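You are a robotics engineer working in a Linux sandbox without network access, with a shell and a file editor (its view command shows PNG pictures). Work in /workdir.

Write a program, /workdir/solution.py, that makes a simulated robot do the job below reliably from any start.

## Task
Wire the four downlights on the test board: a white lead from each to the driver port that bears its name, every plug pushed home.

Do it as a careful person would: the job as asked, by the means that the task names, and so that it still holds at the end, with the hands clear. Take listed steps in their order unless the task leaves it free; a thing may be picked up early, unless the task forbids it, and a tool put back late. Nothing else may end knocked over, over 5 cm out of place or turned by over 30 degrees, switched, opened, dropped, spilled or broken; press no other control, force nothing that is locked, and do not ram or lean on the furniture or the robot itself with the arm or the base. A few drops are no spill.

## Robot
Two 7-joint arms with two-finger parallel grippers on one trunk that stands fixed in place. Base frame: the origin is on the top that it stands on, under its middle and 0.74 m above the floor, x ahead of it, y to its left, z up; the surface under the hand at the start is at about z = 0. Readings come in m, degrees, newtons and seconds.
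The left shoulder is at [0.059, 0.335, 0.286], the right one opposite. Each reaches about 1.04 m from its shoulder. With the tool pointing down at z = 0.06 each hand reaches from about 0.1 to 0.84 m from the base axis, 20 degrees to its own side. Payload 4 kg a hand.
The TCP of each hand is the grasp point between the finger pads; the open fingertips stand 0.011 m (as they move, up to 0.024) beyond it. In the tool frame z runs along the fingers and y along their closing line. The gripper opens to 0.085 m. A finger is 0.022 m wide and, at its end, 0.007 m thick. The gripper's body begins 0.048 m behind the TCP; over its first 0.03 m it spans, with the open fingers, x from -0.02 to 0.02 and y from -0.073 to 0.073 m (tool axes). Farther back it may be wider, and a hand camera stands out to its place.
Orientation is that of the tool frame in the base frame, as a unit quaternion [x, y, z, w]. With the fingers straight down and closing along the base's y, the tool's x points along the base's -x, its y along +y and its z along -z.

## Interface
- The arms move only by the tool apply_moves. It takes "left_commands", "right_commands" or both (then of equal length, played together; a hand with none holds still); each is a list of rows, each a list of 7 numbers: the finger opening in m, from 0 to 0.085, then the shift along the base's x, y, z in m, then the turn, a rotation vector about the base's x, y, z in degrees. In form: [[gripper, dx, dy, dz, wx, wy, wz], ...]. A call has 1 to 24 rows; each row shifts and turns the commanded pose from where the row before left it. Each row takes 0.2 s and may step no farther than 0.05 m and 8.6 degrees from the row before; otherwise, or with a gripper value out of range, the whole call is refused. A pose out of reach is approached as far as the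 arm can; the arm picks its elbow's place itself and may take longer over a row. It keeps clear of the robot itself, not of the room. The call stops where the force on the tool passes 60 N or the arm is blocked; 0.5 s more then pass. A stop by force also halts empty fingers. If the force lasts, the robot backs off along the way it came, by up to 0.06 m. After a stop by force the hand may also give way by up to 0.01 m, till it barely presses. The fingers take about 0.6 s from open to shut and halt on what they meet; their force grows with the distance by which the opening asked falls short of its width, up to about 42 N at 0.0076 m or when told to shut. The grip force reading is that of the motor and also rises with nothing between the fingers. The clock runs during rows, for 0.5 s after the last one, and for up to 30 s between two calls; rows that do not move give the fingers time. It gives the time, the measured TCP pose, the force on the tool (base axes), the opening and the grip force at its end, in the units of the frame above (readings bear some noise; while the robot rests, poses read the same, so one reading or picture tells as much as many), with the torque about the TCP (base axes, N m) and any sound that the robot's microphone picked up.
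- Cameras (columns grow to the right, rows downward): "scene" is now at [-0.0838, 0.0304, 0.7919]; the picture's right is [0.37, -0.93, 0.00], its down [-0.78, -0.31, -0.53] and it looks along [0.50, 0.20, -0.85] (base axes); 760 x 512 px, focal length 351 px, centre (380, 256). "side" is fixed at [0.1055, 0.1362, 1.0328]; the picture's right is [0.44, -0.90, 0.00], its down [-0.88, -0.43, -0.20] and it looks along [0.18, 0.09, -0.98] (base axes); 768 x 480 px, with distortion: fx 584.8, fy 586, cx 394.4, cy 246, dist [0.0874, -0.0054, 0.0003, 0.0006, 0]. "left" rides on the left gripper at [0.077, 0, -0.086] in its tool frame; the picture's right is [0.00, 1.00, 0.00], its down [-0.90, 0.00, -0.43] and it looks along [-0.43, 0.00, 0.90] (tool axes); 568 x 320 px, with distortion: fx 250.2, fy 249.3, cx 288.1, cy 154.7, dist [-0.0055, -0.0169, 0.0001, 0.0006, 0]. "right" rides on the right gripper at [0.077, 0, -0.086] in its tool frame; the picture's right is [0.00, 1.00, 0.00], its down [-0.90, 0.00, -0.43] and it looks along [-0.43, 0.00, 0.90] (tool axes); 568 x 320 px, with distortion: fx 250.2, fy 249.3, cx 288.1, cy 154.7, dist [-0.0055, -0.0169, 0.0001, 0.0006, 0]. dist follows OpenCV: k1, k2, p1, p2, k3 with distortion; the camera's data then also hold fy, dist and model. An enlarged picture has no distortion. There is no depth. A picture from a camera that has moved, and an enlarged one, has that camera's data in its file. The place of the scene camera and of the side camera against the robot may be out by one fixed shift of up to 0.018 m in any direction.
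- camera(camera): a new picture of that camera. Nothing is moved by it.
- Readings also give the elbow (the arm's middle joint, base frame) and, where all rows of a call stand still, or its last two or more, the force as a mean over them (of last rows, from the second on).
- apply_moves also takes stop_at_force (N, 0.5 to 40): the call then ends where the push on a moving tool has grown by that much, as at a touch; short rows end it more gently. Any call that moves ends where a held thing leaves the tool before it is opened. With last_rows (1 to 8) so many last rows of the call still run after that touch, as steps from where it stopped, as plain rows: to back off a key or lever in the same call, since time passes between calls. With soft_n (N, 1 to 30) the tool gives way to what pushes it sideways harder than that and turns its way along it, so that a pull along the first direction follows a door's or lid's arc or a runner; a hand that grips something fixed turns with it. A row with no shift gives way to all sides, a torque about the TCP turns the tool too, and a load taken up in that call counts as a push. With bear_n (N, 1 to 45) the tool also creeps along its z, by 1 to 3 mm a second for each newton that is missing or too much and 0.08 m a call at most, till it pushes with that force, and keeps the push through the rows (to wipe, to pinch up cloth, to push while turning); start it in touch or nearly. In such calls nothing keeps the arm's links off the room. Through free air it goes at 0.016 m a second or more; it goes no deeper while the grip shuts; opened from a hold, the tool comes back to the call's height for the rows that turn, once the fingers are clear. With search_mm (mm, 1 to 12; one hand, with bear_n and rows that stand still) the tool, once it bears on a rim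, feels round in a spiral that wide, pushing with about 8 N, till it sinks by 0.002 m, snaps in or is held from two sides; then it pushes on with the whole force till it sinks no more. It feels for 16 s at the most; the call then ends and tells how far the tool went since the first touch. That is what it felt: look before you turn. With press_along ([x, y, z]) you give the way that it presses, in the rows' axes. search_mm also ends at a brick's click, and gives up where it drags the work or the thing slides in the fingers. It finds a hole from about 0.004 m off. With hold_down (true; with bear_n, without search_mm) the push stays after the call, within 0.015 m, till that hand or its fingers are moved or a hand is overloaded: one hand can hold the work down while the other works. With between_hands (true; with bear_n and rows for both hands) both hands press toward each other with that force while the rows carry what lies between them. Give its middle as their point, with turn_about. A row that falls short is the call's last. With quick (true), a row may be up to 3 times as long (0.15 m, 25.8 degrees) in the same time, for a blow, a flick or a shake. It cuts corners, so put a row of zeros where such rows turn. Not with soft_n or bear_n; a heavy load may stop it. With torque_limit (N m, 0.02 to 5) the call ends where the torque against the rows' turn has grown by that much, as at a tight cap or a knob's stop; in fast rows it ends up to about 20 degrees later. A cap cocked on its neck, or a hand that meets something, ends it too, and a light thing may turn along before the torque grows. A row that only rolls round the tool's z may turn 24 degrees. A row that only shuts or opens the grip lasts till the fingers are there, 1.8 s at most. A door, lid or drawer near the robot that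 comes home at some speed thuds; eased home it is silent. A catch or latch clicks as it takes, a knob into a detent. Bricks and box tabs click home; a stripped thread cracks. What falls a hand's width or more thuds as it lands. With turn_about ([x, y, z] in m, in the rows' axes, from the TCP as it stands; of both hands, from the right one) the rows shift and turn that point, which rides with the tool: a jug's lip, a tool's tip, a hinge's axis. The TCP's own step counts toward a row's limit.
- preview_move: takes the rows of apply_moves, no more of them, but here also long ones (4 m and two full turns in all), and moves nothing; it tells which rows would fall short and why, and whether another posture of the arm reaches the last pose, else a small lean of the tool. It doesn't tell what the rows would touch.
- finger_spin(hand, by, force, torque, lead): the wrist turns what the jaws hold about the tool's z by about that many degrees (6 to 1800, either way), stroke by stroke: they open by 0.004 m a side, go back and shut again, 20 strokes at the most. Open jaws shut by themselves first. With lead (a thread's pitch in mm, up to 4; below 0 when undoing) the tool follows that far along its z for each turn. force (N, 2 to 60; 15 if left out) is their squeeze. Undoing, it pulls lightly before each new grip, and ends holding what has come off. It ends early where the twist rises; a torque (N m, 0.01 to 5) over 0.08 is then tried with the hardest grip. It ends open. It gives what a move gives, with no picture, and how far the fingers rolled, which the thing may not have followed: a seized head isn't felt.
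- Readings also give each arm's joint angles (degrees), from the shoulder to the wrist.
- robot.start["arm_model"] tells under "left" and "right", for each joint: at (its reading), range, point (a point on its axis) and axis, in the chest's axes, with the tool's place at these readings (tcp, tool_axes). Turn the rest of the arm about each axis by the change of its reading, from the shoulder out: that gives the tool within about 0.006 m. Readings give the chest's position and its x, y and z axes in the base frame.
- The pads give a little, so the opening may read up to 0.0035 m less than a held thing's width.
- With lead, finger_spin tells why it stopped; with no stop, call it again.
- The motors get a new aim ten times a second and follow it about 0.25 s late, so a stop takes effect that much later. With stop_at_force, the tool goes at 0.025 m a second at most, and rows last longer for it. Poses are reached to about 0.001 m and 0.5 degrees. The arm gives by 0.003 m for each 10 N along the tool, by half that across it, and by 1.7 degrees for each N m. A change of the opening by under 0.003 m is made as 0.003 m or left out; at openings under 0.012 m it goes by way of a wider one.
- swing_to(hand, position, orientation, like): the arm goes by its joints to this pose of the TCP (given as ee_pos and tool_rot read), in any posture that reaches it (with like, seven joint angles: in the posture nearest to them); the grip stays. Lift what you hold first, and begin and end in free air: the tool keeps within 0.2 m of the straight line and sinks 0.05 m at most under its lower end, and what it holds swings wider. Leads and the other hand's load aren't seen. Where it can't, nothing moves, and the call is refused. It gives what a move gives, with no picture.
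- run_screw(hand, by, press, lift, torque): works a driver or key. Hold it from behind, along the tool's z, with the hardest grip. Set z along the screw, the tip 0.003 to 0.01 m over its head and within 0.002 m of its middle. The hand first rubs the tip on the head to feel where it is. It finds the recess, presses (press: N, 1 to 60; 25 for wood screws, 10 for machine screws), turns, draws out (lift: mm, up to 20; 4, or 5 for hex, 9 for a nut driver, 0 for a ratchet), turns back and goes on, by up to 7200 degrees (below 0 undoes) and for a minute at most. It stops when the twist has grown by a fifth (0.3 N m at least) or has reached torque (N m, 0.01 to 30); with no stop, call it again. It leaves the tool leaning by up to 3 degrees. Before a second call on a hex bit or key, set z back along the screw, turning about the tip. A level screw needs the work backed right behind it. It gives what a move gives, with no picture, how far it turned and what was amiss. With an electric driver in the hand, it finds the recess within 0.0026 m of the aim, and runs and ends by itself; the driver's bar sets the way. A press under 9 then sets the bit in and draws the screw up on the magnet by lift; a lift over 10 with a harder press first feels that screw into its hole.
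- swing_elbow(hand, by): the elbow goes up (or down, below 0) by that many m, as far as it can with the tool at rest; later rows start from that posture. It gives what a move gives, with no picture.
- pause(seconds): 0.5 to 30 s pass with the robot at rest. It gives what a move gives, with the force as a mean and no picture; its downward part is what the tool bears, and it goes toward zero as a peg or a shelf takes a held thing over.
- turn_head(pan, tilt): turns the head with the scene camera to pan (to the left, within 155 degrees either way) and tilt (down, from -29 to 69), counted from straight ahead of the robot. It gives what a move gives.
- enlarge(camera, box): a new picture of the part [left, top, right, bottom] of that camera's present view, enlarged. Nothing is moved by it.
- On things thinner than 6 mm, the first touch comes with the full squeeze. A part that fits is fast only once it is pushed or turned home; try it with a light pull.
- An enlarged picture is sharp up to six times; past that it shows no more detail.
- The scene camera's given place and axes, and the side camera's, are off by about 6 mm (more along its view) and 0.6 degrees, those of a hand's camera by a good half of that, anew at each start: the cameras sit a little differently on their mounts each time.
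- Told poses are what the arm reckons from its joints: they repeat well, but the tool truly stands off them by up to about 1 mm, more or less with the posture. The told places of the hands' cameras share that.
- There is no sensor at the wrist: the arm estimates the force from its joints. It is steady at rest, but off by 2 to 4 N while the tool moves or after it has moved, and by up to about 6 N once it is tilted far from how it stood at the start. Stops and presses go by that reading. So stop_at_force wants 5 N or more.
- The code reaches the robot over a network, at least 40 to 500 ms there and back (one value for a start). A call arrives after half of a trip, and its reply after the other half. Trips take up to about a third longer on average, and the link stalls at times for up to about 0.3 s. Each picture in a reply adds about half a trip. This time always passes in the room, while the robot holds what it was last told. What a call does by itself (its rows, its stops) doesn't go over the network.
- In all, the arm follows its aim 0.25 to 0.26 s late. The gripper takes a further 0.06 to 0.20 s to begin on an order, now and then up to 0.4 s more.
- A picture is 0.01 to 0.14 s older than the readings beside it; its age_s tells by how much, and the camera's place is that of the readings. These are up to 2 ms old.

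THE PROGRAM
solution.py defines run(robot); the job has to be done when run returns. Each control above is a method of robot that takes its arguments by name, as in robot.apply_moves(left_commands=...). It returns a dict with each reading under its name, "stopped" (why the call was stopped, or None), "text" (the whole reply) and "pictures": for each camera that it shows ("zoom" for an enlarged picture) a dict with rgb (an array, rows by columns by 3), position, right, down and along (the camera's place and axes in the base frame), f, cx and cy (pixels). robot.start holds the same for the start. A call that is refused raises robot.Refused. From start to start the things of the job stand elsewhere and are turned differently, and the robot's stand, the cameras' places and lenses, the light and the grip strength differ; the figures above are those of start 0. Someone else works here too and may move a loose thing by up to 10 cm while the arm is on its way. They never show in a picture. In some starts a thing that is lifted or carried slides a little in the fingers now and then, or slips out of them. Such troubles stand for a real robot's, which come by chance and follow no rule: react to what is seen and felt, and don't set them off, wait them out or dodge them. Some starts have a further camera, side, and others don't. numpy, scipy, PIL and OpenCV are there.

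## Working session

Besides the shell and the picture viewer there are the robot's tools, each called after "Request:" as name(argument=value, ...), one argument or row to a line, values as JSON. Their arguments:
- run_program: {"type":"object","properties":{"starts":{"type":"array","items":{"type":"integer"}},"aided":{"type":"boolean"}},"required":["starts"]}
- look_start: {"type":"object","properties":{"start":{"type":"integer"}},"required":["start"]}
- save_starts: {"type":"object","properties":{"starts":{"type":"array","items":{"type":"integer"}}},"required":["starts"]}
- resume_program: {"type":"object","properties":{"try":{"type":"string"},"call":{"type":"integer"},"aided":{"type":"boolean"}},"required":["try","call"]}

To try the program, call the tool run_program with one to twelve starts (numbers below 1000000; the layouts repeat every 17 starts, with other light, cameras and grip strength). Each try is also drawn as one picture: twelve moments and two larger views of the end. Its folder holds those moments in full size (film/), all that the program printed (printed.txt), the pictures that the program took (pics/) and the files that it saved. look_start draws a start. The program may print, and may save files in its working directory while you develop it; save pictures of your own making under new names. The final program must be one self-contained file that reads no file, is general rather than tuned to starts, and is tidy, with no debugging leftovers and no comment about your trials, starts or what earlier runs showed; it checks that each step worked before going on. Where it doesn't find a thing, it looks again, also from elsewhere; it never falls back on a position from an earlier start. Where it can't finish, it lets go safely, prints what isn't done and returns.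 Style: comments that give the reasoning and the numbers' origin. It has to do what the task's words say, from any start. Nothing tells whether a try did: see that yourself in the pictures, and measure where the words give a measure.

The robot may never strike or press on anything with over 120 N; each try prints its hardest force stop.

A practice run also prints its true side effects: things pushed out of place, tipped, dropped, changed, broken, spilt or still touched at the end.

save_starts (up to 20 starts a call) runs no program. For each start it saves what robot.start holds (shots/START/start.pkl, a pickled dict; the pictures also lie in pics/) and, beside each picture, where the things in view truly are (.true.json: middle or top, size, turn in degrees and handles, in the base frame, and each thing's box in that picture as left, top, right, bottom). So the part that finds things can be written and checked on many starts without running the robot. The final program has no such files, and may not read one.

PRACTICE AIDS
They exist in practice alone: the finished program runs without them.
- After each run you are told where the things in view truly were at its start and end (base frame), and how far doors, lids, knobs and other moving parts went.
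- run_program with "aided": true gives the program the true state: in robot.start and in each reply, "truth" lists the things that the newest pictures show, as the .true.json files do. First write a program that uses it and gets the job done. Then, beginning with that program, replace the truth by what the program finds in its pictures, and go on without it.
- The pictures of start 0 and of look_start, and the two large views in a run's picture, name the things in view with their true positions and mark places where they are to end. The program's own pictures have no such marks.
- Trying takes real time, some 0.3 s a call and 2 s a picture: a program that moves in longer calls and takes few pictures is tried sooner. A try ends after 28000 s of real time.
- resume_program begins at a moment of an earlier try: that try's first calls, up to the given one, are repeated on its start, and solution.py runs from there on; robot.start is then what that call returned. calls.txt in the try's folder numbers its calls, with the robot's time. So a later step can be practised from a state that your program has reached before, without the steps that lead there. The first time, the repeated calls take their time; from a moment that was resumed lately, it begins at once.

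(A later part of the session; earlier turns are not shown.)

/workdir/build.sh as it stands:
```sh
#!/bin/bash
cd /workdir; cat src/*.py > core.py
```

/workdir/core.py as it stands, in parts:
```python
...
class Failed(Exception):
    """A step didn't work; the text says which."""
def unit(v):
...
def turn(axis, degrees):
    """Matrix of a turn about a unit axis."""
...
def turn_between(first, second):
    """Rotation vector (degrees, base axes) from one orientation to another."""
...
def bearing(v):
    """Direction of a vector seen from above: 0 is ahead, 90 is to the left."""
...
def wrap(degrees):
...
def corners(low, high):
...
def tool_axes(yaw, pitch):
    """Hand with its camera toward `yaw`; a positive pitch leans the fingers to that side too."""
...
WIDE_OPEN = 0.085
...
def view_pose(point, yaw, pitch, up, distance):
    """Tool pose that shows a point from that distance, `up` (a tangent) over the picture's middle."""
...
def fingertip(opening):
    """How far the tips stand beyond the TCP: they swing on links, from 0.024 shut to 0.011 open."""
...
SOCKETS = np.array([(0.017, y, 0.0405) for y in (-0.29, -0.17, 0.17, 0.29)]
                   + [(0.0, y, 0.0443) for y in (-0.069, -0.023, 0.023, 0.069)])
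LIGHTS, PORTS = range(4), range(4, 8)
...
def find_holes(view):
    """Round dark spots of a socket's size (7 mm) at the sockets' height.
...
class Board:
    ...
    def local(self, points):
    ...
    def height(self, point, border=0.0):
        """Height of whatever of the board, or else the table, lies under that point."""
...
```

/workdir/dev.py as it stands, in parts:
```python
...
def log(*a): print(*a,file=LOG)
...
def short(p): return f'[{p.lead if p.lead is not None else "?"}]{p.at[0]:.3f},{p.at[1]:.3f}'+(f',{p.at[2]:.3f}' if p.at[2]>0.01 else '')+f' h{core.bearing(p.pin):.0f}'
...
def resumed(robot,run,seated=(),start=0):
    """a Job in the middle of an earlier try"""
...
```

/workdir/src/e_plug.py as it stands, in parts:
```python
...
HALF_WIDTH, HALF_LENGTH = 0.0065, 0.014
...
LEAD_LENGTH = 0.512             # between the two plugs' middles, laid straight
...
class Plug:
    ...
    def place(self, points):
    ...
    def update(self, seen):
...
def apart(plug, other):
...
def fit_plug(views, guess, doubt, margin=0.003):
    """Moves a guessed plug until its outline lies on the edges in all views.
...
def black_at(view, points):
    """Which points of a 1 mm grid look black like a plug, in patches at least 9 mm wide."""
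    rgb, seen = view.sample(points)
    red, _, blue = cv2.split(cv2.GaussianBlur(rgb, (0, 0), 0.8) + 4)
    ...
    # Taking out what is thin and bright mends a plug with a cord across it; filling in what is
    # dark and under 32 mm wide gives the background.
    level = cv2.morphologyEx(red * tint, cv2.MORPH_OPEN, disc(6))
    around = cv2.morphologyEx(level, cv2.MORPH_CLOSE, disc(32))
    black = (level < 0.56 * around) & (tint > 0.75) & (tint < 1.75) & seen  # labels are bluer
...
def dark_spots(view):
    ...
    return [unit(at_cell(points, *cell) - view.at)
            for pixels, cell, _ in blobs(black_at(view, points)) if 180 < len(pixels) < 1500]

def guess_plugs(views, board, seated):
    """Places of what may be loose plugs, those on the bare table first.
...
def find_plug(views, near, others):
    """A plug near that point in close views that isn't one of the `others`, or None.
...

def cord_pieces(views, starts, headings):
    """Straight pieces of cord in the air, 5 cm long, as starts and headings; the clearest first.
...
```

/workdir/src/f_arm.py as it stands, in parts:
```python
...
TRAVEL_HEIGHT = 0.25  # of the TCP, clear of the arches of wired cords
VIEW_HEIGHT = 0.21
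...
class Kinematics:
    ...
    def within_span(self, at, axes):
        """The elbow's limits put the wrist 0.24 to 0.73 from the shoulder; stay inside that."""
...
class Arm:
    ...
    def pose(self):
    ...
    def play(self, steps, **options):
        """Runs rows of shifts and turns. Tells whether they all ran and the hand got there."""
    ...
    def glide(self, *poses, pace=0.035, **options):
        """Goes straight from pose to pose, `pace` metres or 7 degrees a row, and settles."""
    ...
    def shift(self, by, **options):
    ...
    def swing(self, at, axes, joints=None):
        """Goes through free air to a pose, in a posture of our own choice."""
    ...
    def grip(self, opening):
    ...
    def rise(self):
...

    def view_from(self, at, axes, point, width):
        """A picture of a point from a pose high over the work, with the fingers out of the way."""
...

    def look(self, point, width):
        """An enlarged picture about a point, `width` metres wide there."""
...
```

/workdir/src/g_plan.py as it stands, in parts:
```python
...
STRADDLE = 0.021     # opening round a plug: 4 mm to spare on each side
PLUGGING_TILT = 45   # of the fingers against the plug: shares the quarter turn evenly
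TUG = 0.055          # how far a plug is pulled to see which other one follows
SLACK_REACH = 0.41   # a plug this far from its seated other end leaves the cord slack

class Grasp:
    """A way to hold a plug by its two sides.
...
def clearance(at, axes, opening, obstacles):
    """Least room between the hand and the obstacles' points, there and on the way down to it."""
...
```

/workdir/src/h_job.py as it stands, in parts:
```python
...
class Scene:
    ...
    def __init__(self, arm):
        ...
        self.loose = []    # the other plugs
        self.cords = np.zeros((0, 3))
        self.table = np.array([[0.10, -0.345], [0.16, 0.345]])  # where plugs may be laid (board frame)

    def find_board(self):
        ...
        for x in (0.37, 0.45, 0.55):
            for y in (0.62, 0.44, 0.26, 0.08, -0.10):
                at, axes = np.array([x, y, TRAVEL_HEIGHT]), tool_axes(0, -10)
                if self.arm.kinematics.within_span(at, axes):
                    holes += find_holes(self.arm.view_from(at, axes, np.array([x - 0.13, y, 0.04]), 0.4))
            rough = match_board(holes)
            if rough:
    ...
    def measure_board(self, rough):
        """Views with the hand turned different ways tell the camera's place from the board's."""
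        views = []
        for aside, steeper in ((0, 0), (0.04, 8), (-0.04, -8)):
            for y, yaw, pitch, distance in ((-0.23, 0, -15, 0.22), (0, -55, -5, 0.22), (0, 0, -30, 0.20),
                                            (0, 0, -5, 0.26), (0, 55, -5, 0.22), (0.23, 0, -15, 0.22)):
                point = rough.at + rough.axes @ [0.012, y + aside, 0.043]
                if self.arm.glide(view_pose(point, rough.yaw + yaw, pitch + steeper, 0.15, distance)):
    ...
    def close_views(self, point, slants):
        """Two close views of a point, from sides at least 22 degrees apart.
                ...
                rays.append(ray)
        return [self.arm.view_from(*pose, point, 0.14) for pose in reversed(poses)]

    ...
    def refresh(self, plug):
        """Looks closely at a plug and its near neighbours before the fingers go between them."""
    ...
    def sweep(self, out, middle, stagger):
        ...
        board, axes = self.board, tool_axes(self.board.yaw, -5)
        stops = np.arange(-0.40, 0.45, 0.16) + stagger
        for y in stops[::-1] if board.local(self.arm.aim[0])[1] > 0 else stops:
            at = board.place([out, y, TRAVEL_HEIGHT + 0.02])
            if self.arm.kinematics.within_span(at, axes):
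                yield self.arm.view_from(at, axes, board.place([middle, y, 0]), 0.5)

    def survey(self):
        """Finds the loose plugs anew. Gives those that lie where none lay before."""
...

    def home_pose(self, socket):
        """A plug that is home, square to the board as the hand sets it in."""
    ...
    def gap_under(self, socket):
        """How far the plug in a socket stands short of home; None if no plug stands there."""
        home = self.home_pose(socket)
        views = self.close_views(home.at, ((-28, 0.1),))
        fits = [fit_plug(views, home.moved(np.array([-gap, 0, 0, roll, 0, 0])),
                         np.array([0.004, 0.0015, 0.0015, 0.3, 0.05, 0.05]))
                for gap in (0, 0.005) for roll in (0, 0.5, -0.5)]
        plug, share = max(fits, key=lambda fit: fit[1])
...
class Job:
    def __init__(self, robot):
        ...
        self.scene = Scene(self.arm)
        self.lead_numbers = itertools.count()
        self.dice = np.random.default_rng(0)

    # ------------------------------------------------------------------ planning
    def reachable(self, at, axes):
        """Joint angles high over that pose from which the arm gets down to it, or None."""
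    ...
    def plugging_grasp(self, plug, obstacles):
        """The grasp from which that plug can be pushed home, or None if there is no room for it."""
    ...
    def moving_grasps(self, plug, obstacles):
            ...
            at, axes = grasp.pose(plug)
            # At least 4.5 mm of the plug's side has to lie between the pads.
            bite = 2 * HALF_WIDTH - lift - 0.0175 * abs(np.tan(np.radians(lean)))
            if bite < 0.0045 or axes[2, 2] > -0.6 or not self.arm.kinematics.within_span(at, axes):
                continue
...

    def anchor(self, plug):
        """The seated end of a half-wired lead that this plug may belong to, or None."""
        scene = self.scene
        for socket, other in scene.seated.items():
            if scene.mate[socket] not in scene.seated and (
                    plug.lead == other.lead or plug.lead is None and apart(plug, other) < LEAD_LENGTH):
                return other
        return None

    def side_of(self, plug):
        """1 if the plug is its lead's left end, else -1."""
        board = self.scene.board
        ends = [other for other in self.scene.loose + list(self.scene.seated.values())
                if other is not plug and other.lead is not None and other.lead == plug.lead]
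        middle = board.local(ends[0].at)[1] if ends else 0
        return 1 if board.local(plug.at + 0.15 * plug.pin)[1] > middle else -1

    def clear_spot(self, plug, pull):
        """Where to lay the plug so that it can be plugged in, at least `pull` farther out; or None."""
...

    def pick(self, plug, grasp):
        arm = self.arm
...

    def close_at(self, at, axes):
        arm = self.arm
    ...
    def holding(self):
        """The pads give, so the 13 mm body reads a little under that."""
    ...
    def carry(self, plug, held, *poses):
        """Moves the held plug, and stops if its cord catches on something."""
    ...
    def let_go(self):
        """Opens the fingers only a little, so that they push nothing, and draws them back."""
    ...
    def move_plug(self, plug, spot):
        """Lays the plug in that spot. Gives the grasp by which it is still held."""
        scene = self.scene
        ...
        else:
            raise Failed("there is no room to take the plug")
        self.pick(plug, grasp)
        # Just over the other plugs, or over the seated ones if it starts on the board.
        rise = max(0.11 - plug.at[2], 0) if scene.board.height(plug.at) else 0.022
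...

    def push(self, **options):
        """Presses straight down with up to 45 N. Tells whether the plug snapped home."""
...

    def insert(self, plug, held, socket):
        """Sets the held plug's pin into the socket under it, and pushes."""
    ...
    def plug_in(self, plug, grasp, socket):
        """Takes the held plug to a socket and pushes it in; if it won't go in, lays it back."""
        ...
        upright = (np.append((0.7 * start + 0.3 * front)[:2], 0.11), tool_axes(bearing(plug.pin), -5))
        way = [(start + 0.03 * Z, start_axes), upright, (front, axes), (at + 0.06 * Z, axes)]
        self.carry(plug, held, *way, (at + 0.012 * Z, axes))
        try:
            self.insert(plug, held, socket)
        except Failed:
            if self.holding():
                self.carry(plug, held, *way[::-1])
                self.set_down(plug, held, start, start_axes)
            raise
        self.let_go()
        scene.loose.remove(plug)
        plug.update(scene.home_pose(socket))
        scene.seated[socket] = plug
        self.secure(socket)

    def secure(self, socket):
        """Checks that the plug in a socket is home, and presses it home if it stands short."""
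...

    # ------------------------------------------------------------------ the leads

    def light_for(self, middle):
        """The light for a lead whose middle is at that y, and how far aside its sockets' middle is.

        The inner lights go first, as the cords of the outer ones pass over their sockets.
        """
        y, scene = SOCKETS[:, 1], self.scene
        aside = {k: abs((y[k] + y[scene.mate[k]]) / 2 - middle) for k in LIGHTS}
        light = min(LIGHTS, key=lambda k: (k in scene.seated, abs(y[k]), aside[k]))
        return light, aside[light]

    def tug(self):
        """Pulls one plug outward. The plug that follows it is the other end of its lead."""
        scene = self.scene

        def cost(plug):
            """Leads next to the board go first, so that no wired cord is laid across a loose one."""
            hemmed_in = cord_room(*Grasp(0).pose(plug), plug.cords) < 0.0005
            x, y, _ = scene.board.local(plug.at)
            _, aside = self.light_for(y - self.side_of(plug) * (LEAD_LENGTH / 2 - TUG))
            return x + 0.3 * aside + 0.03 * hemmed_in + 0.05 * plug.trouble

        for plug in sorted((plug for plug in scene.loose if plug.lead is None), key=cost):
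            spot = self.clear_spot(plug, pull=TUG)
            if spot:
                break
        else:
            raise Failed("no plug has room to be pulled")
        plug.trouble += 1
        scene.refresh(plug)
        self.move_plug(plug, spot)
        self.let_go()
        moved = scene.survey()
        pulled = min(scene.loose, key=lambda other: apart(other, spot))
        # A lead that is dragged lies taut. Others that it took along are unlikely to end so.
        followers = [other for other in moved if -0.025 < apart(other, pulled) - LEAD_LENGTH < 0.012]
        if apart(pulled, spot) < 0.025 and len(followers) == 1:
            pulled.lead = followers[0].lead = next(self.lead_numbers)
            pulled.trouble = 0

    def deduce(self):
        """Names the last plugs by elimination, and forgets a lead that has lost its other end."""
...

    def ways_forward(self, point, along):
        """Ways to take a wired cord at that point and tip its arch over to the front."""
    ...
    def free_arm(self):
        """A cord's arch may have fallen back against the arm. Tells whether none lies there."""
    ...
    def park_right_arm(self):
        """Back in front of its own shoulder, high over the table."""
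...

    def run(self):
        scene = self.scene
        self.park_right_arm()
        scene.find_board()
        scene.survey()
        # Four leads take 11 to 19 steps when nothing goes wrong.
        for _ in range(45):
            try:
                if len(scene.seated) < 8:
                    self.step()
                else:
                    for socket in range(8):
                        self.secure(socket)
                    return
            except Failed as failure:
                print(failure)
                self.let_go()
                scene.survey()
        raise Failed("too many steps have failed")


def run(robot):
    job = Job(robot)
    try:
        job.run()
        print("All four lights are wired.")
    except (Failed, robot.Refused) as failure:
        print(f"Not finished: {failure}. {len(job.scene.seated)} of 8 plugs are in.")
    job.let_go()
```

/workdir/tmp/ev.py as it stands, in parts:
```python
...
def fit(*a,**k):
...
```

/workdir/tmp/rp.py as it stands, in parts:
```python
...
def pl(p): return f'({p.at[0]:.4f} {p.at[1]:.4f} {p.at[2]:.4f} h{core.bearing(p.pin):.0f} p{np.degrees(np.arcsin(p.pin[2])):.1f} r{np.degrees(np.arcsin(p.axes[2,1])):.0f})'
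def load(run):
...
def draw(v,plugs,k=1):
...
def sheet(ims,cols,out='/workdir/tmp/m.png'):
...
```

```bash
cd /workdir; cp -r src tmp/src_bak1; python - <<'E'
def sub(path,*pairs):
    s=open(path).read()
    for a,b in pairs:
        assert s.count(a)==1,(path,s.count(a),a)
        s=s.replace(a,b)
    open(path,'w').write(s)
def between(path,a,b,new):
    s=open(path).read(); i=s.index(a); j=s.index(b,i) if b else len(s)
    open(path,'w').write(s[:i]+new+s[j:])

between('src/f_arm.py','    def view_from(','    def look(','''    def views(self, stops, width):
        """Pictures from poses high over the work, with the fingers out of the way.

        Each stop is a pose and the point to be shown. Stops out of reach are left out.
        """
        views = []
        for at, axes, point in stops:
            if not self.kinematics.within_span(at, axes):
                continue
            self.rise()
            self.asked_opening = WIDE_OPEN
            far_round = np.linalg.norm(turn_between(self.aim[1], axes)) > 65
            if far_round or not self.glide((at, axes), pace=0.048):
                try:
                    self.swing(at, axes)
                except Failed:
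                    continue
                self.grip(WIDE_OPEN)
            views.append(self.look(point, width))
        return views

''')
H='src/h_job.py'
sub(H,('''            for y in (0.62, 0.44, 0.26, 0.08, -0.10):
                at, axes = np.array([x, y, TRAVEL_HEIGHT]), tool_axes(0, -10)
                if self.arm.kinematics.within_span(at, axes):
                    holes += find_holes(self.arm.view_from(at, axes, np.array([x - 0.13, y, 0.04]), 0.4))
''','''            stops = [(np.array([x, y, TRAVEL_HEIGHT]), tool_axes(0, -10), [x - 0.13, y, 0.04])
                     for y in (0.62, 0.44, 0.26, 0.08, -0.10)]
            for view in self.arm.views(stops, 0.4):
                holes += find_holes(view)
'''),
("        return [self.arm.view_from(*pose, point, 0.14) for pose in reversed(poses)]","        return self.arm.views([(*pose, point) for pose in reversed(poses)], 0.14)"),
('''        stops = np.arange(-0.40, 0.45, 0.16) + stagger
        for y in stops[::-1] if board.local(self.arm.aim[0])[1] > 0 else stops:
            at = board.place([out, y, TRAVEL_HEIGHT + 0.02])
            if self.arm.kinematics.within_span(at, axes):
                yield self.arm.view_from(at, axes, board.place([middle, y, 0]), 0.5)
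''','''        stops = [(board.place([out, y, TRAVEL_HEIGHT + 0.02]), axes, board.place([middle, y, 0]))
                 for y in np.arange(-0.40, 0.45, 0.16) + stagger]
        return self.arm.views(stops[::-1] if board.local(self.arm.aim[0])[1] > 0 else stops, 0.5)
'''),
('''        views = []
        for yaw, pitch in ((-60, -35), (-25, -25), (0, -55), (25, -25), (60, -35), (0, -15)):
            at, axes = view_pose(point, yaw, pitch, 0.25, 0.28)
            views.append(arm.view_from(at, axes, point, 0.38))
''','''        slants = ((-60, -35), (-25, -25), (0, -55), (25, -25), (60, -35), (0, -15))
        views = arm.views([(*view_pose(point, *slant, 0.25, 0.28), point) for slant in slants], 0.38)
'''),
('''        views = self.close_views(home.at, ((-28, 0.1),))
''','''        views = self.close_views(home.at, ((-28, 0.1),))
        if not views:
            raise Failed("a socket can't be looked at")
'''),
('''    def home_pose(self, socket):''','''    def half_wired(self):
        """The sockets that still wait for the other end of a lead."""
        return [self.mate[socket] for socket in self.seated if self.mate[socket] not in self.seated]

    def other_end(self, plug):
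        """The other plug of the same lead, if that is known."""
        return next((other for other in self.loose + list(self.seated.values())
                     if other is not plug and plug.lead is not None and other.lead == plug.lead), None)

    def pair_up(self):
        """Numbers the leads whose ends are the same in every pairing that their length allows."""
        anchors = [self.seated[self.mate[socket]] for socket in self.half_wired()]
        plugs = self.loose + anchors
        # A plug that hasn't been found could belong to any other.
        missing = [None] * (8 - len(self.seated) - len(self.loose))

        def may_pair(a, b, by_number, straight):
            if a is None or b is None:
                return not (by_number and any(p and self.other_end(p) for p in (a, b)))
            if by_number and (self.other_end(a) or self.other_end(b)) and a.lead != b.lead:
                return False
            if b in anchors:
                # The cord leaves a seated plug upward, which takes at least 2 cm off its reach.
                return a not in anchors and apart(a, b) < LEAD_LENGTH - 0.02
            span = unit(a.at - b.at)
            lies_out = apart(a, b) > LEAD_LENGTH / 2 and min(a.pin @ span, -b.pin @ span) > 0
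            known = by_number and self.other_end(a) is b
            return apart(a, b) < LEAD_LENGTH + 0.007 and (known or lies_out or not straight)

        # What was known before, and that leads aren't doubled back, is trusted while it fits.
        for trust in ((True, True), (True, False), (False, True), (False, False)):
            ways = list(pairings(plugs + missing, lambda a, b: may_pair(a, b, *trust)))
            if ways:
                break
        for plug in self.loose:
            plug.lead = None
        for a, b in set.intersection(*ways) if ways else ():
            if b is not None:
                a.lead = b.lead = b.lead if b in anchors else next(self.lead_numbers)

    def home_pose(self, socket):'''),
('''        self.cords = np.zeros((0, 3))
''','''        self.lead_numbers = itertools.count()
        self.cords = np.zeros((0, 3))
'''),
('''        self.lead_numbers = itertools.count()
        self.dice''','''        self.dice'''),
)
between(H,'    def anchor(self','    def clear_spot(','''    def anchor(self, plug):
        """The seated end of a half-wired lead that this plug may belong to, or None."""
        scene = self.scene
        for other in (scene.seated[scene.mate[socket]] for socket in scene.half_wired()):
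            if plug.lead == other.lead or plug.lead is None and apart(plug, other) < LEAD_LENGTH:
                return other
        return None

    def side_of(self, plug):
        """1 if the plug is its lead's left end, else -1."""
        board, other = self.scene.board, self.scene.other_end(plug)
        middle = board.local(other.at)[1] if other else 0
        return 1 if board.local(plug.at + 0.15 * plug.pin)[1] > middle else -1

''')
sub(H,('''            # At least 4.5 mm of the plug's side has to lie between the pads.
''','''            # At least half of the plug's side has to lie between the pads.
'''),("if bite < 0.0045 or","if bite < HALF_WIDTH or"))
between(H,'    def pick(self','    def close_at(','''    def between_fingers(self, plug, slides, turns):
        """Where a plug lies between the open fingers; the fit starts from those slides and turns."""
        view = self.arm.look(plug.at, 0.12)
        doubt = np.array([0.003, 0.002, 0.0003, 0.01, 0.02, 0.08])
        fits = [fit_plug([view], plug.moved(np.array([slide, 0, 0, 0, 0, np.radians(yaw)])), doubt, 0.0007)
                for slide in slides for yaw in turns]
        seen, share = max(fits, key=lambda fit: fit[1])
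        if share < 0.45:
            raise Failed("the plug is no longer where it was")
        return seen

    def pick(self, plug, grasp):
        arm = self.arm
        at, axes = grasp.pose(plug)
        arm.swing(np.append(at[:2], VIEW_HEIGHT), axes, self.reachable(at, axes))
        arm.asked_opening = 0.034
        if not arm.glide((at + 0.035 * Z, axes)):
            raise Failed("the hand was stopped over the plug")
        # A last look: someone may have moved the lead meanwhile.
        at, axes = grasp.pose(self.between_fingers(plug, [0], [0]))
        arm.asked_opening = STRADDLE
        arm.glide((at + 0.018 * Z, axes), stop_at_force=15)
        self.close_at(at, axes)

    def lean_over(self, plug, old, new):
        """Changes to another tilt. The fingers stay round the plug, so its cord can't turn it."""
        arm = self.arm
        arm.grip(STRADDLE - 0.004)
        grasps = [Grasp(tilt, lift=0.002) for tilt in np.linspace(old.tilt, new.tilt, 6)]
        for _ in range(3):
            if not arm.glide(*(grasp.pose(plug) for grasp in grasps), stop_at_force=15):
                raise Failed("the hand was stopped as it leant over")
            # The slack cord pushes the plug on, by up to 2 cm; the fingers follow it.
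            seen = self.between_fingers(plug, np.arange(-0.01, 0.021, 0.005), (0, 10, -10))
            slide = (seen.at - plug.at) @ plug.pin
            plug.at, grasps = plug.at + slide * plug.pin, grasps[-1:]
            if abs(slide) < 0.003:
                return self.close_at(*new.pose(plug))
        raise Failed("the plug doesn't lie still")

    def shove(self, plug):
        """Drags a plug that the fingers can't get round into the open, by pressing on its top."""
        arm, scene = self.arm, self.scene
        obstacles = scene.obstacles(plug)
        beside = cKDTree(obstacles[obstacles[:, 2] > plug.at[2] - 0.003, :2])
        cords = cKDTree(np.vstack([plug.cords, 9 * X])[:, :2])
        line = plug.place(np.outer([-0.018, -0.009, 0, 0.009, 0.018], X))

        def room(way):
            near, far = (beside.query((line + share * way)[:, :2])[0].min() for share in (0.3, 1))
            off_table = scene.board.local(plug.at + way)[0] > scene.table[1, 0]
            return (min(near, 0.012) + min(far, 0.025) + 0.3 * min(cords.query((plug.at + way)[:2])[0], 0.02)
                    - 0.02 * off_table + 0.002 * min(plug.trouble, 5) * self.dice.random())

        ways = [0.03 * turn(Z, bearing(plug.pin) + angle)[:, 0] for angle in range(-120, 121, 30)]
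        tips = corners((-0.011, -0.007, fingertip(0)), (0.011, 0.007, fingertip(0)))
        for way, tilt, lean, camera in itertools.product(
                sorted(ways, key=room, reverse=True), (0, 20, -20, 35, -35), (0, 8, -8, 16, -16), (1, -1)):
            axes = Grasp(tilt, camera, lean).pose(plug)[1]
            # The lowest face, edge or corner of the shut fingertips goes on the middle of the top.
            turned = tips @ axes.T
            at = plug.at + HALF_WIDTH * Z - turned[turned[:, 2] < turned[:, 2].min() + 0.001].mean(0)
            if (abs(wrap(bearing(axes[:, 0]) - scene.board.yaw)) < 135
                    and all(clearance(at + s * way, axes, 0, obstacles) > 0.0007 for s in (0, 0.5, 1))
                    and all(self.reachable(at + s * way, axes) is not None for s in (0, 1))):
                break
        else:
            raise Failed("there is no room to get at the plug")
        arm.swing(np.append(at[:2], VIEW_HEIGHT), axes, self.reachable(at, axes))
        arm.grip(0.0)
        arm.glide((at + 0.03 * Z, axes))
        arm.glide((at - 0.002 * Z, axes), pace=0.004, stop_at_force=6)
        arm.play([np.zeros(6)] * 2 + [np.r_[way / 10, 0, 0, 0]] * 10, bear_n=8, press_along=[0, 0, -1])
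        arm.shift(0.03 * Z)
        plug.at = plug.at + way

''')
between(H,'    def push(self','    def insert(','''    def push(self, steps=np.zeros((5, 6)), **options):
        """Presses straight down with up to 45 N. Tells whether the plug snapped home."""
        self.arm.play(steps, bear_n=45, press_along=[0, 0, -1], **options)
        return "snap" in self.arm.reading["text"]

''')
sub(H,('''        way = [(start + 0.03 * Z, start_axes), upright, (front, axes), (at + 0.06 * Z, axes)]
        self.carry(plug, held, *way, (at + 0.012 * Z, axes))
        try:
            self.insert(plug, held, socket)
        except Failed:
            if self.holding():
                self.carry(plug, held, *way[::-1])
''','''        way = [(start + 0.03 * Z, start_axes), upright, (front, axes), (at + 0.06 * Z, axes)]
        try:
            self.carry(plug, held, *way, (at + 0.012 * Z, axes))
            self.insert(plug, held, socket)
        except Failed:
            arm.grip(0.0)
            if self.holding():
                reached = np.argmin([np.linalg.norm(place - arm.aim[0]) for place, _ in way])
                self.carry(plug, held, *way[reached::-1])
'''),
('''        plug.update(scene.home_pose(socket))
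        scene.seated[socket] = plug
        self.secure(socket)''','''        plug.update(scene.home_pose(socket))
        scene.seated[socket] = plug
        # In doubt, a plug is pressed once more.
        self.secure(socket, HOME_GAP - 0.0004)'''),
("        else:\n            raise Failed(\"there is no room to take the plug\")\n","        else:\n            return self.shove(plug)\n"),
('"""Lays the plug in that spot. Gives the grasp by which it is still held."""','"""Lays the plug in that spot, and gives the grasp by which it is still held.\n\n        A plug that can\'t be grasped is shoved instead, and None is given.\n        """'),
)
between(H,'    def secure(self','    # ------------------------------------------------------------------ the leads','''    def secure(self, socket, tolerance=HOME_GAP):
        """Presses the plug in a socket home if it stands short. Tells whether it was home already."""
        arm, scene = self.arm, self.scene
        held, axes = Grasp(PLUGGING_TILT).held(), tool_axes(scene.board.yaw, PLUGGING_TILT - 90)
        # Twisting to and fro by 20 degrees works out a cord that is caught under the plug's edge.
        twists = np.outer([0, 0] + ([1] * 3 + [-1] * 6 + [1] * 3) + [0] * 3, [0, 0, 0, 0, 0, 20 / 3])
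        for presses in range(4):
            gap = scene.gap_under(socket)
            if gap is None:
                scene.loose.append(scene.seated.pop(socket))
                raise Failed("the plug doesn't stand in its socket")
            if gap < (HOME_GAP if presses else tolerance):
                return presses == 0
            at = scene.home_pose(socket).at + gap * Z - axes @ held.at
            back = at - 0.05 * axes[:, 2]
            arm.asked_opening = STRADDLE + 0.004
            arm.glide((np.append(back[:2], VIEW_HEIGHT), axes), (back, axes))
            if arm.glide((at, axes), pace=0.01, stop_at_force=12):
                arm.grip(0.0)
                if self.holding() and not self.push():
                    self.push(twists, turn_about=(axes @ held.at).tolist())
            self.let_go()
        raise Failed("a plug won't go home")

''')
between(H,'    def light_for(','    def ways_forward(','''    def light_for(self, middle):
        """The light for a lead whose middle is at that y, and how far aside its sockets' middle is.

        The inner lights go first, as the cords of the outer ones pass over their sockets.
        """
        y, scene = SOCKETS[:, 1], self.scene
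        aside = {k: abs((y[k] + y[scene.mate[k]]) / 2 - middle) for k in LIGHTS}
        light = min(LIGHTS, key=lambda k: (k in scene.seated or scene.mate[k] in scene.seated,
                                           abs(y[k]), aside[k]))
        return light, aside[light]

    def middle_of(self, plug):
        """The middle of the plug's lead, in the board's frame."""
        board, other = self.scene.board, self.scene.other_end(plug)
        if other:
            return board.local((plug.at + other.at) / 2)
        return board.local(plug.at) - self.side_of(plug) * LEAD_LENGTH / 2 * Y

    def precedence(self, plug):
        """Leads next to the board go first, so that no wired cord is laid across a loose one."""
        x, y, _ = self.middle_of(plug)
        trouble = sum(end.trouble for end in (plug, self.scene.other_end(plug)) if end)
        return x + 0.3 * self.light_for(y)[1] + 0.02 * trouble

    def tug(self):
        """Pulls a plug of an unknown lead outward. The plug that follows is its other end."""
        scene = self.scene
        unknown = sorted((plug for plug in scene.loose if plug.lead is None), key=self.precedence)
        # Where there is no room for a long pull, any move may let the distances tell.
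        for pull, plug in itertools.product((TUG, TUG / 2, None), unknown):
            if spot := self.clear_spot(plug, pull):
                break
        else:
            raise Failed("the ends of a lead can't be made out")
        plug.trouble += 1
        scene.refresh(plug)
        self.move_plug(plug, spot)
        self.let_go()
        moved = scene.survey()
        pulled = [other for other in scene.loose if apart(other, spot) < 0.025]
        # A lead that is dragged lies taut. Others that it took along are unlikely to end so.
        followers = [other for other in moved
                     if pulled and -0.025 < apart(other, pulled[0]) - LEAD_LENGTH < 0.007]
        if len(pulled) == len(followers) == 1:
            pulled[0].lead = followers[0].lead = next(scene.lead_numbers)
            pulled[0].trouble = 0

    def next_plug(self):
        """The plug to put in next and its socket; no plug if a lead has to be made out first."""
        scene = self.scene
        for socket in scene.half_wired():
            plug = scene.other_end(scene.seated[scene.mate[socket]])
            if plug or len(scene.loose) + len(scene.seated) == 8:
                return plug, socket
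        known = [plug for plug in scene.loose if plug.lead is not None]
        if not known:
            return None, None
        # A lead that is yet to be made out may wait a little.
        plug = min(scene.loose, key=lambda end: self.precedence(end) + 0.03 * (end not in known))
        if plug not in known:
            return None, None
        ends = sorted((plug, scene.other_end(plug)), key=self.side_of)
        light, _ = self.light_for(self.middle_of(plug)[1])
        sockets = sorted((light, scene.mate[light]), key=lambda k: SOCKETS[k, 1])
        # A slack cord is stiff enough to push or flip its free end, so the end that leaves the
        # lead more stretched goes first.
        first = max((0, 1), key=lambda k: apart(ends[1 - k], scene.home_pose(sockets[k])))
        return ends[first], sockets[first]

    def take(self, plug):
        """Takes the plug in the grasp for plugging in. Gives that, or None if it was only moved."""
        scene = self.scene
        obstacles = scene.obstacles(plug)
        # What has failed isn't simply repeated: the plug is laid out afresh, or shoved elsewhere.
        if plug.trouble % 4 == 0:
            return self.shove(plug)
        if grasp := plug.trouble % 2 and self.plugging_grasp(plug, obstacles):
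            self.pick(plug, grasp)
            return grasp
        old = self.move_aside(plug)
        if grasp := old and old.camera > 0 and self.plugging_grasp(plug, obstacles):
            self.lean_over(plug, old, grasp)
        return grasp

    def move_aside(self, plug):
        spot = self.clear_spot(plug, pull=None)
        if spot is None:
            raise Failed("there is no clear spot for the plug")
        return self.move_plug(plug, spot)

    def step(self):
        """Does the next thing that is needed toward wiring the leads."""
        scene = self.scene
        scene.pair_up()
        on_board = [plug for plug in scene.loose if scene.board.height(plug.at) and plug.trouble < 2]
        plug, socket = (on_board[0], None) if on_board else self.next_plug()
        if plug is None:
            return self.tug()
        plug.trouble += 1
        scene.refresh(plug)
        if socket is None:
            self.move_aside(plug)
        elif grasp := self.take(plug):
            self.plug_in(plug, grasp, socket)

''')
between(H,'    def run(self):',None,'''    def run(self):
        scene = self.scene
        self.park_right_arm()
        scene.find_board()
        tidyings = 0
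        # Four leads take 9 to 16 steps when nothing goes wrong.
        for _ in range(50):
            try:
                self.let_go()
                scene.survey()
                if len(scene.seated) < 8:
                    self.step()
                elif tidyings < 6 and not self.free_arm():
                    tidyings += 1
                elif all([self.secure(socket) for socket in range(8)]):
                    return
            except Failed as failure:
                print(failure)
        raise Failed("too many steps have failed")


def run(robot):
    job = Job(robot)
    try:
        job.run()
        print("All four lights are wired.")
    except (Failed, robot.Refused) as failure:
        print(f"Not finished: {failure}. {len(job.scene.seated)} of 8 plugs are in.")
    job.let_go()
''')
sub('src/e_plug.py',('''def cord_pieces(''','''def pairings(plugs, may_pair):
    """Yields each way to split the plugs into allowed pairs, as a set of pairs."""
    if not plugs:
        yield set()
    for k, other in enumerate(plugs[1:], 1):
        if may_pair(plugs[0], other):
            for rest in pairings(plugs[1:k] + plugs[k + 1:], may_pair):
                yield rest | {(plugs[0], other)}


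def cord_pieces('''))
sub('src/g_plan.py',("SLACK_REACH = 0.41 ","HOME_GAP = 0.0012    # a plug that is home is measured within about this much\nSLACK_REACH = 0.41 "))
E
./build.sh; python -c "import core"; cat tmp/ev.py | head -50
```

```text
from ds import *
import time
A=[]
_fit=core.fit_plug
last=[0]
def fit(*a,**k):
    r=_fit(*a,**k); last[0]=r[1]; return r
core.fit_plug=fit
for s,board,sw,cl in data():
    t=time.time()
    T=np.array([c for _,c in cl]); out=[]
    U=core.guess_plugs(sw[0]+(sw[1] if s==29 else []),board,[]); dt=time.time()-t
    rank=''.join('T' if np.linalg.norm(T-g,axis=1).min()<0.008 else 'f' for g in U)
    for vs,c in cl:
        g=min(U,key=lambda p:np.linalg.norm(p-c))
        if np.linalg.norm(g-c)>0.008: out.append(f'MISS{c}'); continue
        found=[];sh=[]
        while True:
            q=core.find_plug(vs,g,found)
            if q is None: break
            found.append(q); sh.append(last[0])
            if np.linalg.norm(T-q.at,axis=1).min()>0.004: out.append(f'FALSE{pl(q)}')
        if not found or min(np.linalg.norm(q.at-c) for q in found)>0.004: out.append(f'NOFIT{c}{last[0]:.2f}'); continue
        if len(found)>1: out.append(f'+{len(found)-1}')
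        k=np.argmin([np.linalg.norm(q.at-c) for q in found]); q=found[k]
        if q.pin[1]*(c[1]-0.26)<0: out.append(f'FLIP{c}')
        A.append(np.r_[(g-q.at)*1000,(q.at-c)*1000,np.degrees(np.arcsin(q.pin[2])),max(core.blackness(v,q) for v in vs),sh[k]])
    print(s,rank,f'{dt:.1f} {time.time()-t:.1f}',*out)
A=np.vstack(A); print('cols: guess-fit xyz | close xyz pitch black share')
print('mean',A.mean(0).round(2)); print('std ',A.std(0).round(2)); print('max ',abs(A).max(0).round(1),'minshare',np.sort(A[:,-1])[:6].round(2),'minblack',np.sort(A[:,-2])[:6].round(2))
```

```bash
cd /workdir; cat > tmp/t40.py <<'E'
import sys; sys.path.insert(0,'/workdir/tmp')
import rp,numpy as np,core
V,b=rp.load('011_start40')
vs=[V[n] for n in V if 350<=n<=364]
T=np.unique(np.array([t[0] for v in vs for t in v.truth]),axis=0); print([v.n for v in vs]); print(T[T[:,2]<0.03].round(3).tolist())
G=core.guess_plugs(vs,b,[t for t in T if t[2]>0.04]); print(np.round(G,3).tolist())
v=V[387]; print(v.size, v.tool_at); 
vs=[V[385],V[387]] if 385 in V else None
if vs:
  near=np.median([t[0] for t in v.truth],0); found=[]
  while q:=core.find_plug(vs,near,found): found.append(q); print(rp.pl(q))
  print([t[0] for t in v.truth])
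E
python tmp/t40.py; sed -i 's/cv2.MORPH_CLOSE, disc(32))/cv2.MORPH_CLOSE, disc(44))/; s/dark and under 32 mm wide/dark and under 44 mm wide/; s/180 < len(pixels) < 1500/180 < len(pixels) < 2000/' src/e_plug.py; ./build.sh; python tmp/t40.py; cd tmp; OMP_NUM_THREADS=2 python ev.py 2>&1 | cut -c1-200
```

```text
[351, 353, 355, 357, 359, 361, 363]
[[0.363, 0.6, 0.007], [0.394, 0.089, 0.007], [0.399, 0.596, 0.007], [0.41, 0.095, 0.007], [0.423, 0.085, 0.007]]
[]
[568 319] [0.3808 0.0837 0.2098]
[[0.423, 0.085, 0.007], [0.399, 0.596, 0.007], [0.394, 0.089, 0.007], [0.363, 0.6, 0.007], [0.41, 0.095, 0.007], [0.23, 0.43, 0.055], [0.23, 0.09, 0.054], [0.213, 0.329, 0.059]]
[351, 353, 355, 357, 359, 361, 363]
[[0.363, 0.6, 0.007], [0.394, 0.089, 0.007], [0.399, 0.596, 0.007], [0.41, 0.095, 0.007], [0.423, 0.085, 0.007]]
[[0.409, 0.09, 0.006], [0.264, 0.088, 0.036], [0.252, 0.089, 0.038]]
[568 319] [0.3808 0.0837 0.2098]
[[0.423, 0.085, 0.007], [0.399, 0.596, 0.007], [0.394, 0.089, 0.007], [0.363, 0.6, 0.007], [0.41, 0.095, 0.007], [0.23, 0.43, 0.055], [0.23, 0.09, 0.054], [0.213, 0.329, 0.059]]
17 TTTTTTTTfffffff 0.6 3.1
18 TTTTTTTTfffff 0.6 3.0
19 TTTTTTTTfffffff 0.6 3.2
20 TTTTTTTTffff 0.6 3.2
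21 TTTTTTTTffffffffffff 0.6 3.4
22 TTTTTTTTfffffff 0.6 3.2
23 TTTTTTTTffffffff 0.6 3.2
24 TTTTTTTTfffff 0.6 3.3
25 TTTTTTTTTffffffffff 0.6 3.3
26 TTTTTTTTffffffffffffff 0.6 3.3
27 TTTTTTTTf 0.6 3.3
28 TTTTTTTTfffffffffffffffff 0.6 3.2
29 TTTTTTTfffffffffTffffff 1.2 3.8
30 TTTTTTTTfffff 0.6 3.3
31 TTTTTTTTffffff 0.6 3.3
32 TTTTTTTTffffffffff 0.6 3.4
33 TTTTTTTTfffff 0.6 3.3
cols: guess-fit xyz | close xyz pitch black share
mean [ 0.5   0.24  0.35 -0.25 -0.34 -0.52 -0.52  0.93  0.89]
std  [0.79 1.22 1.72 0.99 0.92 0.5  1.08 0.04 0.07]
max  [2.6 3.9 5.6 2.4 2.7 1.9 5.2 1.  1. ] minshare [0.75 0.75 0.76 0.77 0.77 0.78] minblack [0.82 0.84 0.85 0.85 0.85 0.85]
```

```bash
cd /workdir; cat > tmp/t40.py <<'E'
import sys; sys.path.insert(0,'/workdir/tmp')
import rp,numpy as np,core
V,b=rp.load('011_start40')
print([(n,V[n].tool_at.round(2).tolist()) for n in V if 364<n<392])
vs=[V[387]]
k=[n for n in V if n<387][-1]; k2=[n for n in V if n>387][:1]
for vs in ([V[k],V[387]],[V[387]]+[V[n] for n in k2]):
  if len(vs)<2: continue
  found=[]
  while q:=core.find_plug(vs,np.array([0.409,0.09,0.006]),found): found.append(q); print([v.n for v in vs],rp.pl(q))
rp.sheet([rp.draw(V[387],[])],1)
E
python tmp/t40.py
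```

```text
[(365, [0.32, 0.26, 0.27]), (367, [0.32, 0.42, 0.27]), (369, [0.32, 0.58, 0.27]), (371, [0.32, 0.74, 0.27]), (373, [0.32, 0.32, 0.21]), (375, [0.22, 0.33, 0.21]), (377, [0.5, -0.04, 0.21]), (379, [0.37, -0.04, 0.21]), (381, [0.5, 0.08, 0.21]), (383, [0.37, 0.08, 0.21]), (385, [0.51, 0.08, 0.21]), (387, [0.38, 0.08, 0.21]), (389, [0.24, -0.1, 0.27]), (391, [0.24, 0.06, 0.27])]
[385, 387] (0.4229 0.0844 0.0080 h-87 p4.3 r1)
[385, 387] (0.3938 0.0886 0.0061 h-82 p0.4 r-1)
[385, 387] (0.4105 0.0947 0.0127 h-87 p20.6 r1)
```

```bash
cd /workdir; grep -E "^> plug_in" runs/011_start39/log.txt | cut -c1-120; cat > tmp/exp_steps.py <<'E'
import sys,os
sys.path.insert(0,'/workdir')
import dev,core,numpy as np
from core import *
S=int(os.getcwd().split('start')[-1])
RUN,SEATED,N=PLAN[S]
def body(robot):
    job=dev.resumed(robot,RUN,SEATED,S); arm,scene=job.arm,job.scene
    if N<0: return dev.log(job.secure(-N))
    for k in range(N):
        try:
            job.let_go(); scene.survey(); job.step()
        except Failed as f: pass
    job.let_go(); scene.survey()
def run(robot): dev.run(robot,body)
E
python - <<'E'
import re
s=[int(re.search(r'\) (\d)\]',l)[1]) for l in open('runs/011_start39/log.txt') if l.startswith('> plug_in') and int(l.split('@')[1].split()[0])<332]
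print(s)
open('solution.py','w').write(f"PLAN={{48:('011_start48',[2,4,1,7],-7),43:('011_start43',[],3),39:('011_start39',{s},3)}}\n"+open('tmp/exp_steps.py').read())
E
```

```text
> plug_in [(0.3820 -0.0391 0.0067 h-90 p0.0 r0) G(t45 c1 l0 f0.001 u0.0005) 1] @ 124 207.3
> plug_in [(0.3931 0.4592 0.0067 h90 p0.0 r0) G(t45 c1 l0 f0.001 u0.0005) 7] @ 176 304.8
> plug_in [(0.3231 0.4380 0.0067 h90 p0.0 r0) G(t45 c1 l0 f0.001 u0.0005) 2] @ 257 461.1
> plug_in [(0.3631 0.0175 0.0067 h-80 p0.0 r-1) G(t45 c1 l0 f0.001 u0.0005) 4] @ 520 925.1
> plug_in [(0.4257 0.5550 0.0065 h88 p0.2 r1) G(t45 c1 l0 f0.001 u0.0005) 3] @ 593 1062.2
> plug_in [(0.3725 0.1683 0.0067 h-90 p0.0 r0) G(t45 c1 l0 f0.001 u0.0005) 5] @ 641 1148.9
> plug_in [(0.3423 -0.0584 0.0069 h-88 p0.0 r-1) G(t45 c1 l0 f0.001 u0.0005) 0] @ 677 1223.3
> plug_in [(0.3408 0.4000 0.0061 h80 p-1.3 r0) G(t45 c1 l0 f0.001 u0.0005) 6] @ 717 1311.4
[1, 7, 2]
```

Request:
resume_program(
  try="011_start48",
  call=291,
)

```text
start 48: the program ran to its end; ended at 543 s after 48 calls; force stops 0; side effects: none; picture: runs/021_start48/film.png
truly, at the start (base frame, m): light lead middle [0.431, 0.336, 0.003]; lead plug middle [0.43, 0.08, 0.007], turned 41.0 degrees; lead plug middle [0.432, 0.592, 0.007], turned 76.0 degrees; light lead middle [0.359, 0.154, 0.003]; lead plug middle [0.321, -0.099, 0.007], turned 23.0 degrees; lead plug middle [0.401, 0.405, 0.007], turned -98.0 degrees; light lead middle [0.295, 0.372, 0.007]; lead plug middle [0.359, 0.129, 0.007], turned 103.0 degrees; lead plug middle [0.286, 0.622, 0.007], turned -41.0 degrees; light lead middle [0.317, 0.332, 0.003]; lead plug middle [0.306, 0.082, 0.007], turned 174.0 degrees; lead plug middle [0.324, 0.579, 0.007],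 turned 57.0 degrees
truly, at the end (base frame, m): light lead middle [0.431, 0.336, 0.003]; lead plug middle [0.43, 0.08, 0.007], turned 41.0 degrees; lead plug middle [0.432, 0.592, 0.007], turned 76.0 degrees; light lead middle [0.359, 0.154, 0.003]; lead plug middle [0.321, -0.099, 0.007], turned 2.0 degrees; lead plug middle [0.401, 0.405, 0.007], turned 149.0 degrees; light lead middle [0.195, 0.249, 0.078]; lead plug middle [0.23, 0.09, 0.055], turned 179.0 degrees; lead plug middle [0.215, 0.329, 0.06], turned -1.0 degrees; light lead middle [0.249, 0.298, 0.057]; lead plug middle [0.213, 0.191, 0.059], turned 180.0 degrees; lead plug middle [0.23, 0.43, 0.055], turned 2.0 degrees; drain trap middle [0.305, -0.405, 0.029], turned 0.0 degrees
    if N<0: return dev.log(job.secure(-N))
                           ~~~~~~~~~~^^^^
  File "/workdir/dev.py", line 57, in g
    try: r=f(self,*a,**k)
           ~^^^^^^^^^^^^^
  File "/workdir/core.py", line 1391, in secure
    raise Failed("a plug won't go home")
core.Failed: a plug won't go home
```

Request:
resume_program(
  try="011_start43",
  call=69,
)

```text
start 43: the program ran to its end; ended at 315 s after 156 calls; force stops 0; side effects: none; picture: runs/022_start43/film.png
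truly, at the start (base frame, m): light lead middle [0.308, 0.15, 0.003]; lead plug middle [0.324, -0.104, 0.007], turned 104.0 degrees; lead plug middle [0.32, 0.402, 0.007], turned 136.0 degrees; light lead middle [0.392, 0.164, 0.003]; lead plug middle [0.408, -0.091, 0.007], turned 25.0 degrees; lead plug middle [0.376, 0.419, 0.007], turned 153.0 degrees; light lead middle [0.285, 0.368, 0.003]; lead plug middle [0.282, 0.113, 0.007], turned 24.0 degrees; lead plug middle [0.291, 0.624, 0.007], turned 128.0 degrees; light lead middle [0.327, 0.301, 0.003]; lead plug middle [0.288, 0.049, 0.007], turned 76.0 degrees; lead plug middle [0.346, 0.556, 0.007], turned -171.0 degrees
truly, at the end (base frame, m): light lead middle [0.311, 0.15, 0.003]; lead plug middle [0.324, -0.105, 0.007], turned -37.0 degrees; lead plug middle [0.32, 0.404, 0.007], turned -137.0 degrees; light lead middle [0.392, 0.164, 0.003]; lead plug middle [0.408, -0.091, 0.007], turned 25.0 degrees; lead plug middle [0.376, 0.419, 0.007], turned 153.0 degrees; light lead middle [0.238, 0.368, 0.048]; lead plug middle [0.214, 0.191, 0.059], turned 179.0 degrees; lead plug middle [0.288, 0.595, 0.007], turned -2.0 degrees; light lead middle [0.328, 0.301, 0.003]; lead plug middle [0.301, 0.046, 0.007], turned 82.0 degrees; lead plug middle [0.346, 0.556, 0.007], turned -123.0 degrees; drain trap middle [0.305, -0.405, 0.029], turned 0.0 degrees; electrical tape roll middle [-0.11, 0.06, 0.01], turned 90.0 degrees
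```

Request:
resume_program(
  try="011_start39",
  call=332,
)

```text
start 39: the program ran to its end; ended at 995 s after 198 calls; force stops 0; side effects: none; picture: runs/023_start39/film.png
truly, at the start (base frame, m): light lead middle [0.417, 0.301, 0.003]; lead plug middle [0.409, 0.045, 0.007], turned 39.0 degrees; lead plug middle [0.425, 0.557, 0.007], turned 75.0 degrees; light lead middle [0.34, 0.166, 0.003]; lead plug middle [0.368, -0.087, 0.007], turned -47.0 degrees; lead plug middle [0.302, 0.419, 0.007], turned 113.0 degrees; light lead middle [0.362, 0.256, 0.003]; lead plug middle [0.346, 0.0, 0.007], turned 85.0 degrees; lead plug middle [0.364, 0.512, 0.007], turned -171.0 degrees; light lead middle [0.321, 0.347, 0.003]; lead plug middle [0.303, 0.091, 0.007], turned -81.0 degrees; lead plug middle [0.338, 0.602, 0.007], turned -102.0 degrees
truly, at the end (base frame, m): light lead middle [0.417, 0.301, 0.003]; lead plug middle [0.409, 0.045, 0.007], turned 39.0 degrees; lead plug middle [0.425, 0.557, 0.007], turned 75.0 degrees; light lead middle [0.248, 0.232, 0.053]; lead plug middle [0.23, 0.09, 0.055], turned 179.0 degrees; lead plug middle [0.213, 0.329, 0.059], turned 1.0 degrees; light lead middle [0.255, 0.366, 0.065]; lead plug middle [0.301, 0.138, 0.007], turned 176.0 degrees; lead plug middle [0.231, 0.55, 0.055], turned 0.0 degrees; light lead middle [0.243, 0.272, 0.057]; lead plug middle [0.213, 0.191, 0.062], turned 179.0 degrees; lead plug middle [0.23, 0.43, 0.054], turned 1.0 degrees; drain trap middle [0.305, -0.405, 0.029], turned 0.0 degrees; electrical tape roll middle [-0.11, 0.06, 0.01], turned 90.0 degrees
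```

```bash
cd /workdir; for r in $(ls runs | grep -E "^02[1-3]"); do echo == $r; python lg.py $r 0 | cut -c1-420; done
```

```text
== 021_start48
 gap1.3 snap gap1.6 gap1.7 gap1.7 <FAILED secure a plug won't go home @ 48> <Traceback (most recent call last):> <File "/workdir/dev.py", line 78, in run> <try: (body or core.run)(SPY)> <~~~~~~~~~~~~~~~~~~^^^^^> <File "solution.py", line 10, in body> <if N<0: return dev.log(job.secure(-N))> <~~~~~~~~~~^^^^> <File "/workdir/dev.py", line 57, in g> <try: r=f(self,*a,**k)> <~^^^^^^^^^^^^^> <File "/workdir/core.py", line
== 022_start43
 |S44 *[?]0.323,-0.106 h-89 *[?]0.407,-0.093 h-86 *[?]0.288,0.047 h-104 *[?]0.281,0.111 h-90 *[?]0.320,0.402 h79 *[?]0.375,0.418 h94 *[?]0.346,0.556 h86 *[?]0.290,0.623 h89
 mv (0.281,0.112 h-90) (0.352,0.114 h-90) @49 shove (0.281,0.112 h-90) @49 {53 stopped in row 10: FORCE z 0.037} |S21
 mv (0.292,0.048 h-108) (0.352,0.044 h-90) @83 t0 c1 {88 stopped in row 5: FORCE z 0.0303} <FAILED close_at the fingers came down on something @ 88> |S13
 mv (0.300,0.119 h-81) (0.352,0.124 h-90) @108 t0 c1 u0.005 LEAN IN (0.352,0.124 h-90) 4 @122 snap gap-0.8 |S20 *[8]0.287,0.594 h87 <real 224 calls 156>
== 023_start39
 |S28 *[?]0.342,0.004 h-81 *[?]0.326,0.010 h-87 *[?]0.408,0.043 h-92 *[?]0.367,0.511 h87 *[?]0.426,0.555 h88
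TUG mv (0.366,0.511 h87) (0.394,0.603 h90) @33 t0 c1 |S17 *[?]0.304,0.103 h-87 P[(0, 0.512), (1, 0.508)] |S12
 PICK IN (0.342,0.003 h-82) 4 @84 {89 went: [0.0035, -0.0004, -0.0123]  z 0.0674} HAND [-5.6 -0.7 0.1] @ 90 gap2.6 gap3.2 gap2.7 gap3.3 <FAILED secure a plug won't go home @ 142> |S16
 PICK IN (0.394,0.604 h87) 3 @168 snap gap-0.5 |S16 *[4]0.301,0.136 h-89 <real 452 calls 198>
```

```bash
cd /workdir; python - <<'E'
import sys; sys.path.insert(0,'tmp')
import rp,numpy as np
V,b=rp.load('021_start48'); W,b=rp.load('023_start39')
print(list(V),[n for n in W if 60<n<145])
k=[n for n in W if 84<n<145]
rp.sheet([rp.draw(V[n],[]) for n in list(V)[-2:]]+[rp.draw(W[n],[]) for n in (k[0],k[2],k[3],k[-1])],2)
E
grep -E "^      # (1[0-6]) " runs/021_start48/log.txt | cut -c1-250
```

```text
[3, 5, 14, 16, 26, 28, 38, 40] [62, 64, 66, 68, 70, 72, 74, 76, 78, 81, 87, 90, 96, 98, 108, 110, 120, 122, 132, 134, 144]
      # 10 476.0 apply 2  [0.2324, 0.3293, 0.0685] F [-2.6, -0.4, -1.0] o 0.0248 q [0, 45, 0, 117, 0, 64, 0]
      # 11 477.4 apply 4  [0.2602, 0.3301, 0.085] F [-3.2, 0.0, -2.0] o 0.0248 q [0, 44, 0, 112, 0, 69, 0]
      # 12 479.1 apply 6  [0.2592, 0.3298, 0.2504] F [-1.8, -0.1, 0.0] o 0.0248 q [0, 24, 0, 105, 0, 95, 0]
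      # 13 481.5 apply 9  [0.2789, 0.4087, 0.2096] F [-0.3, -2.5, -0.4] o 0.0853 q [-19, 17, 16, 114, -12, 77, -9]
      # 15 483.9 apply 9  [0.3154, 0.3298, 0.21] F [-1.7, -1.0, -0.7] o 0.0853 q [0, 21, 0, 107, 0, 80, 1]
```

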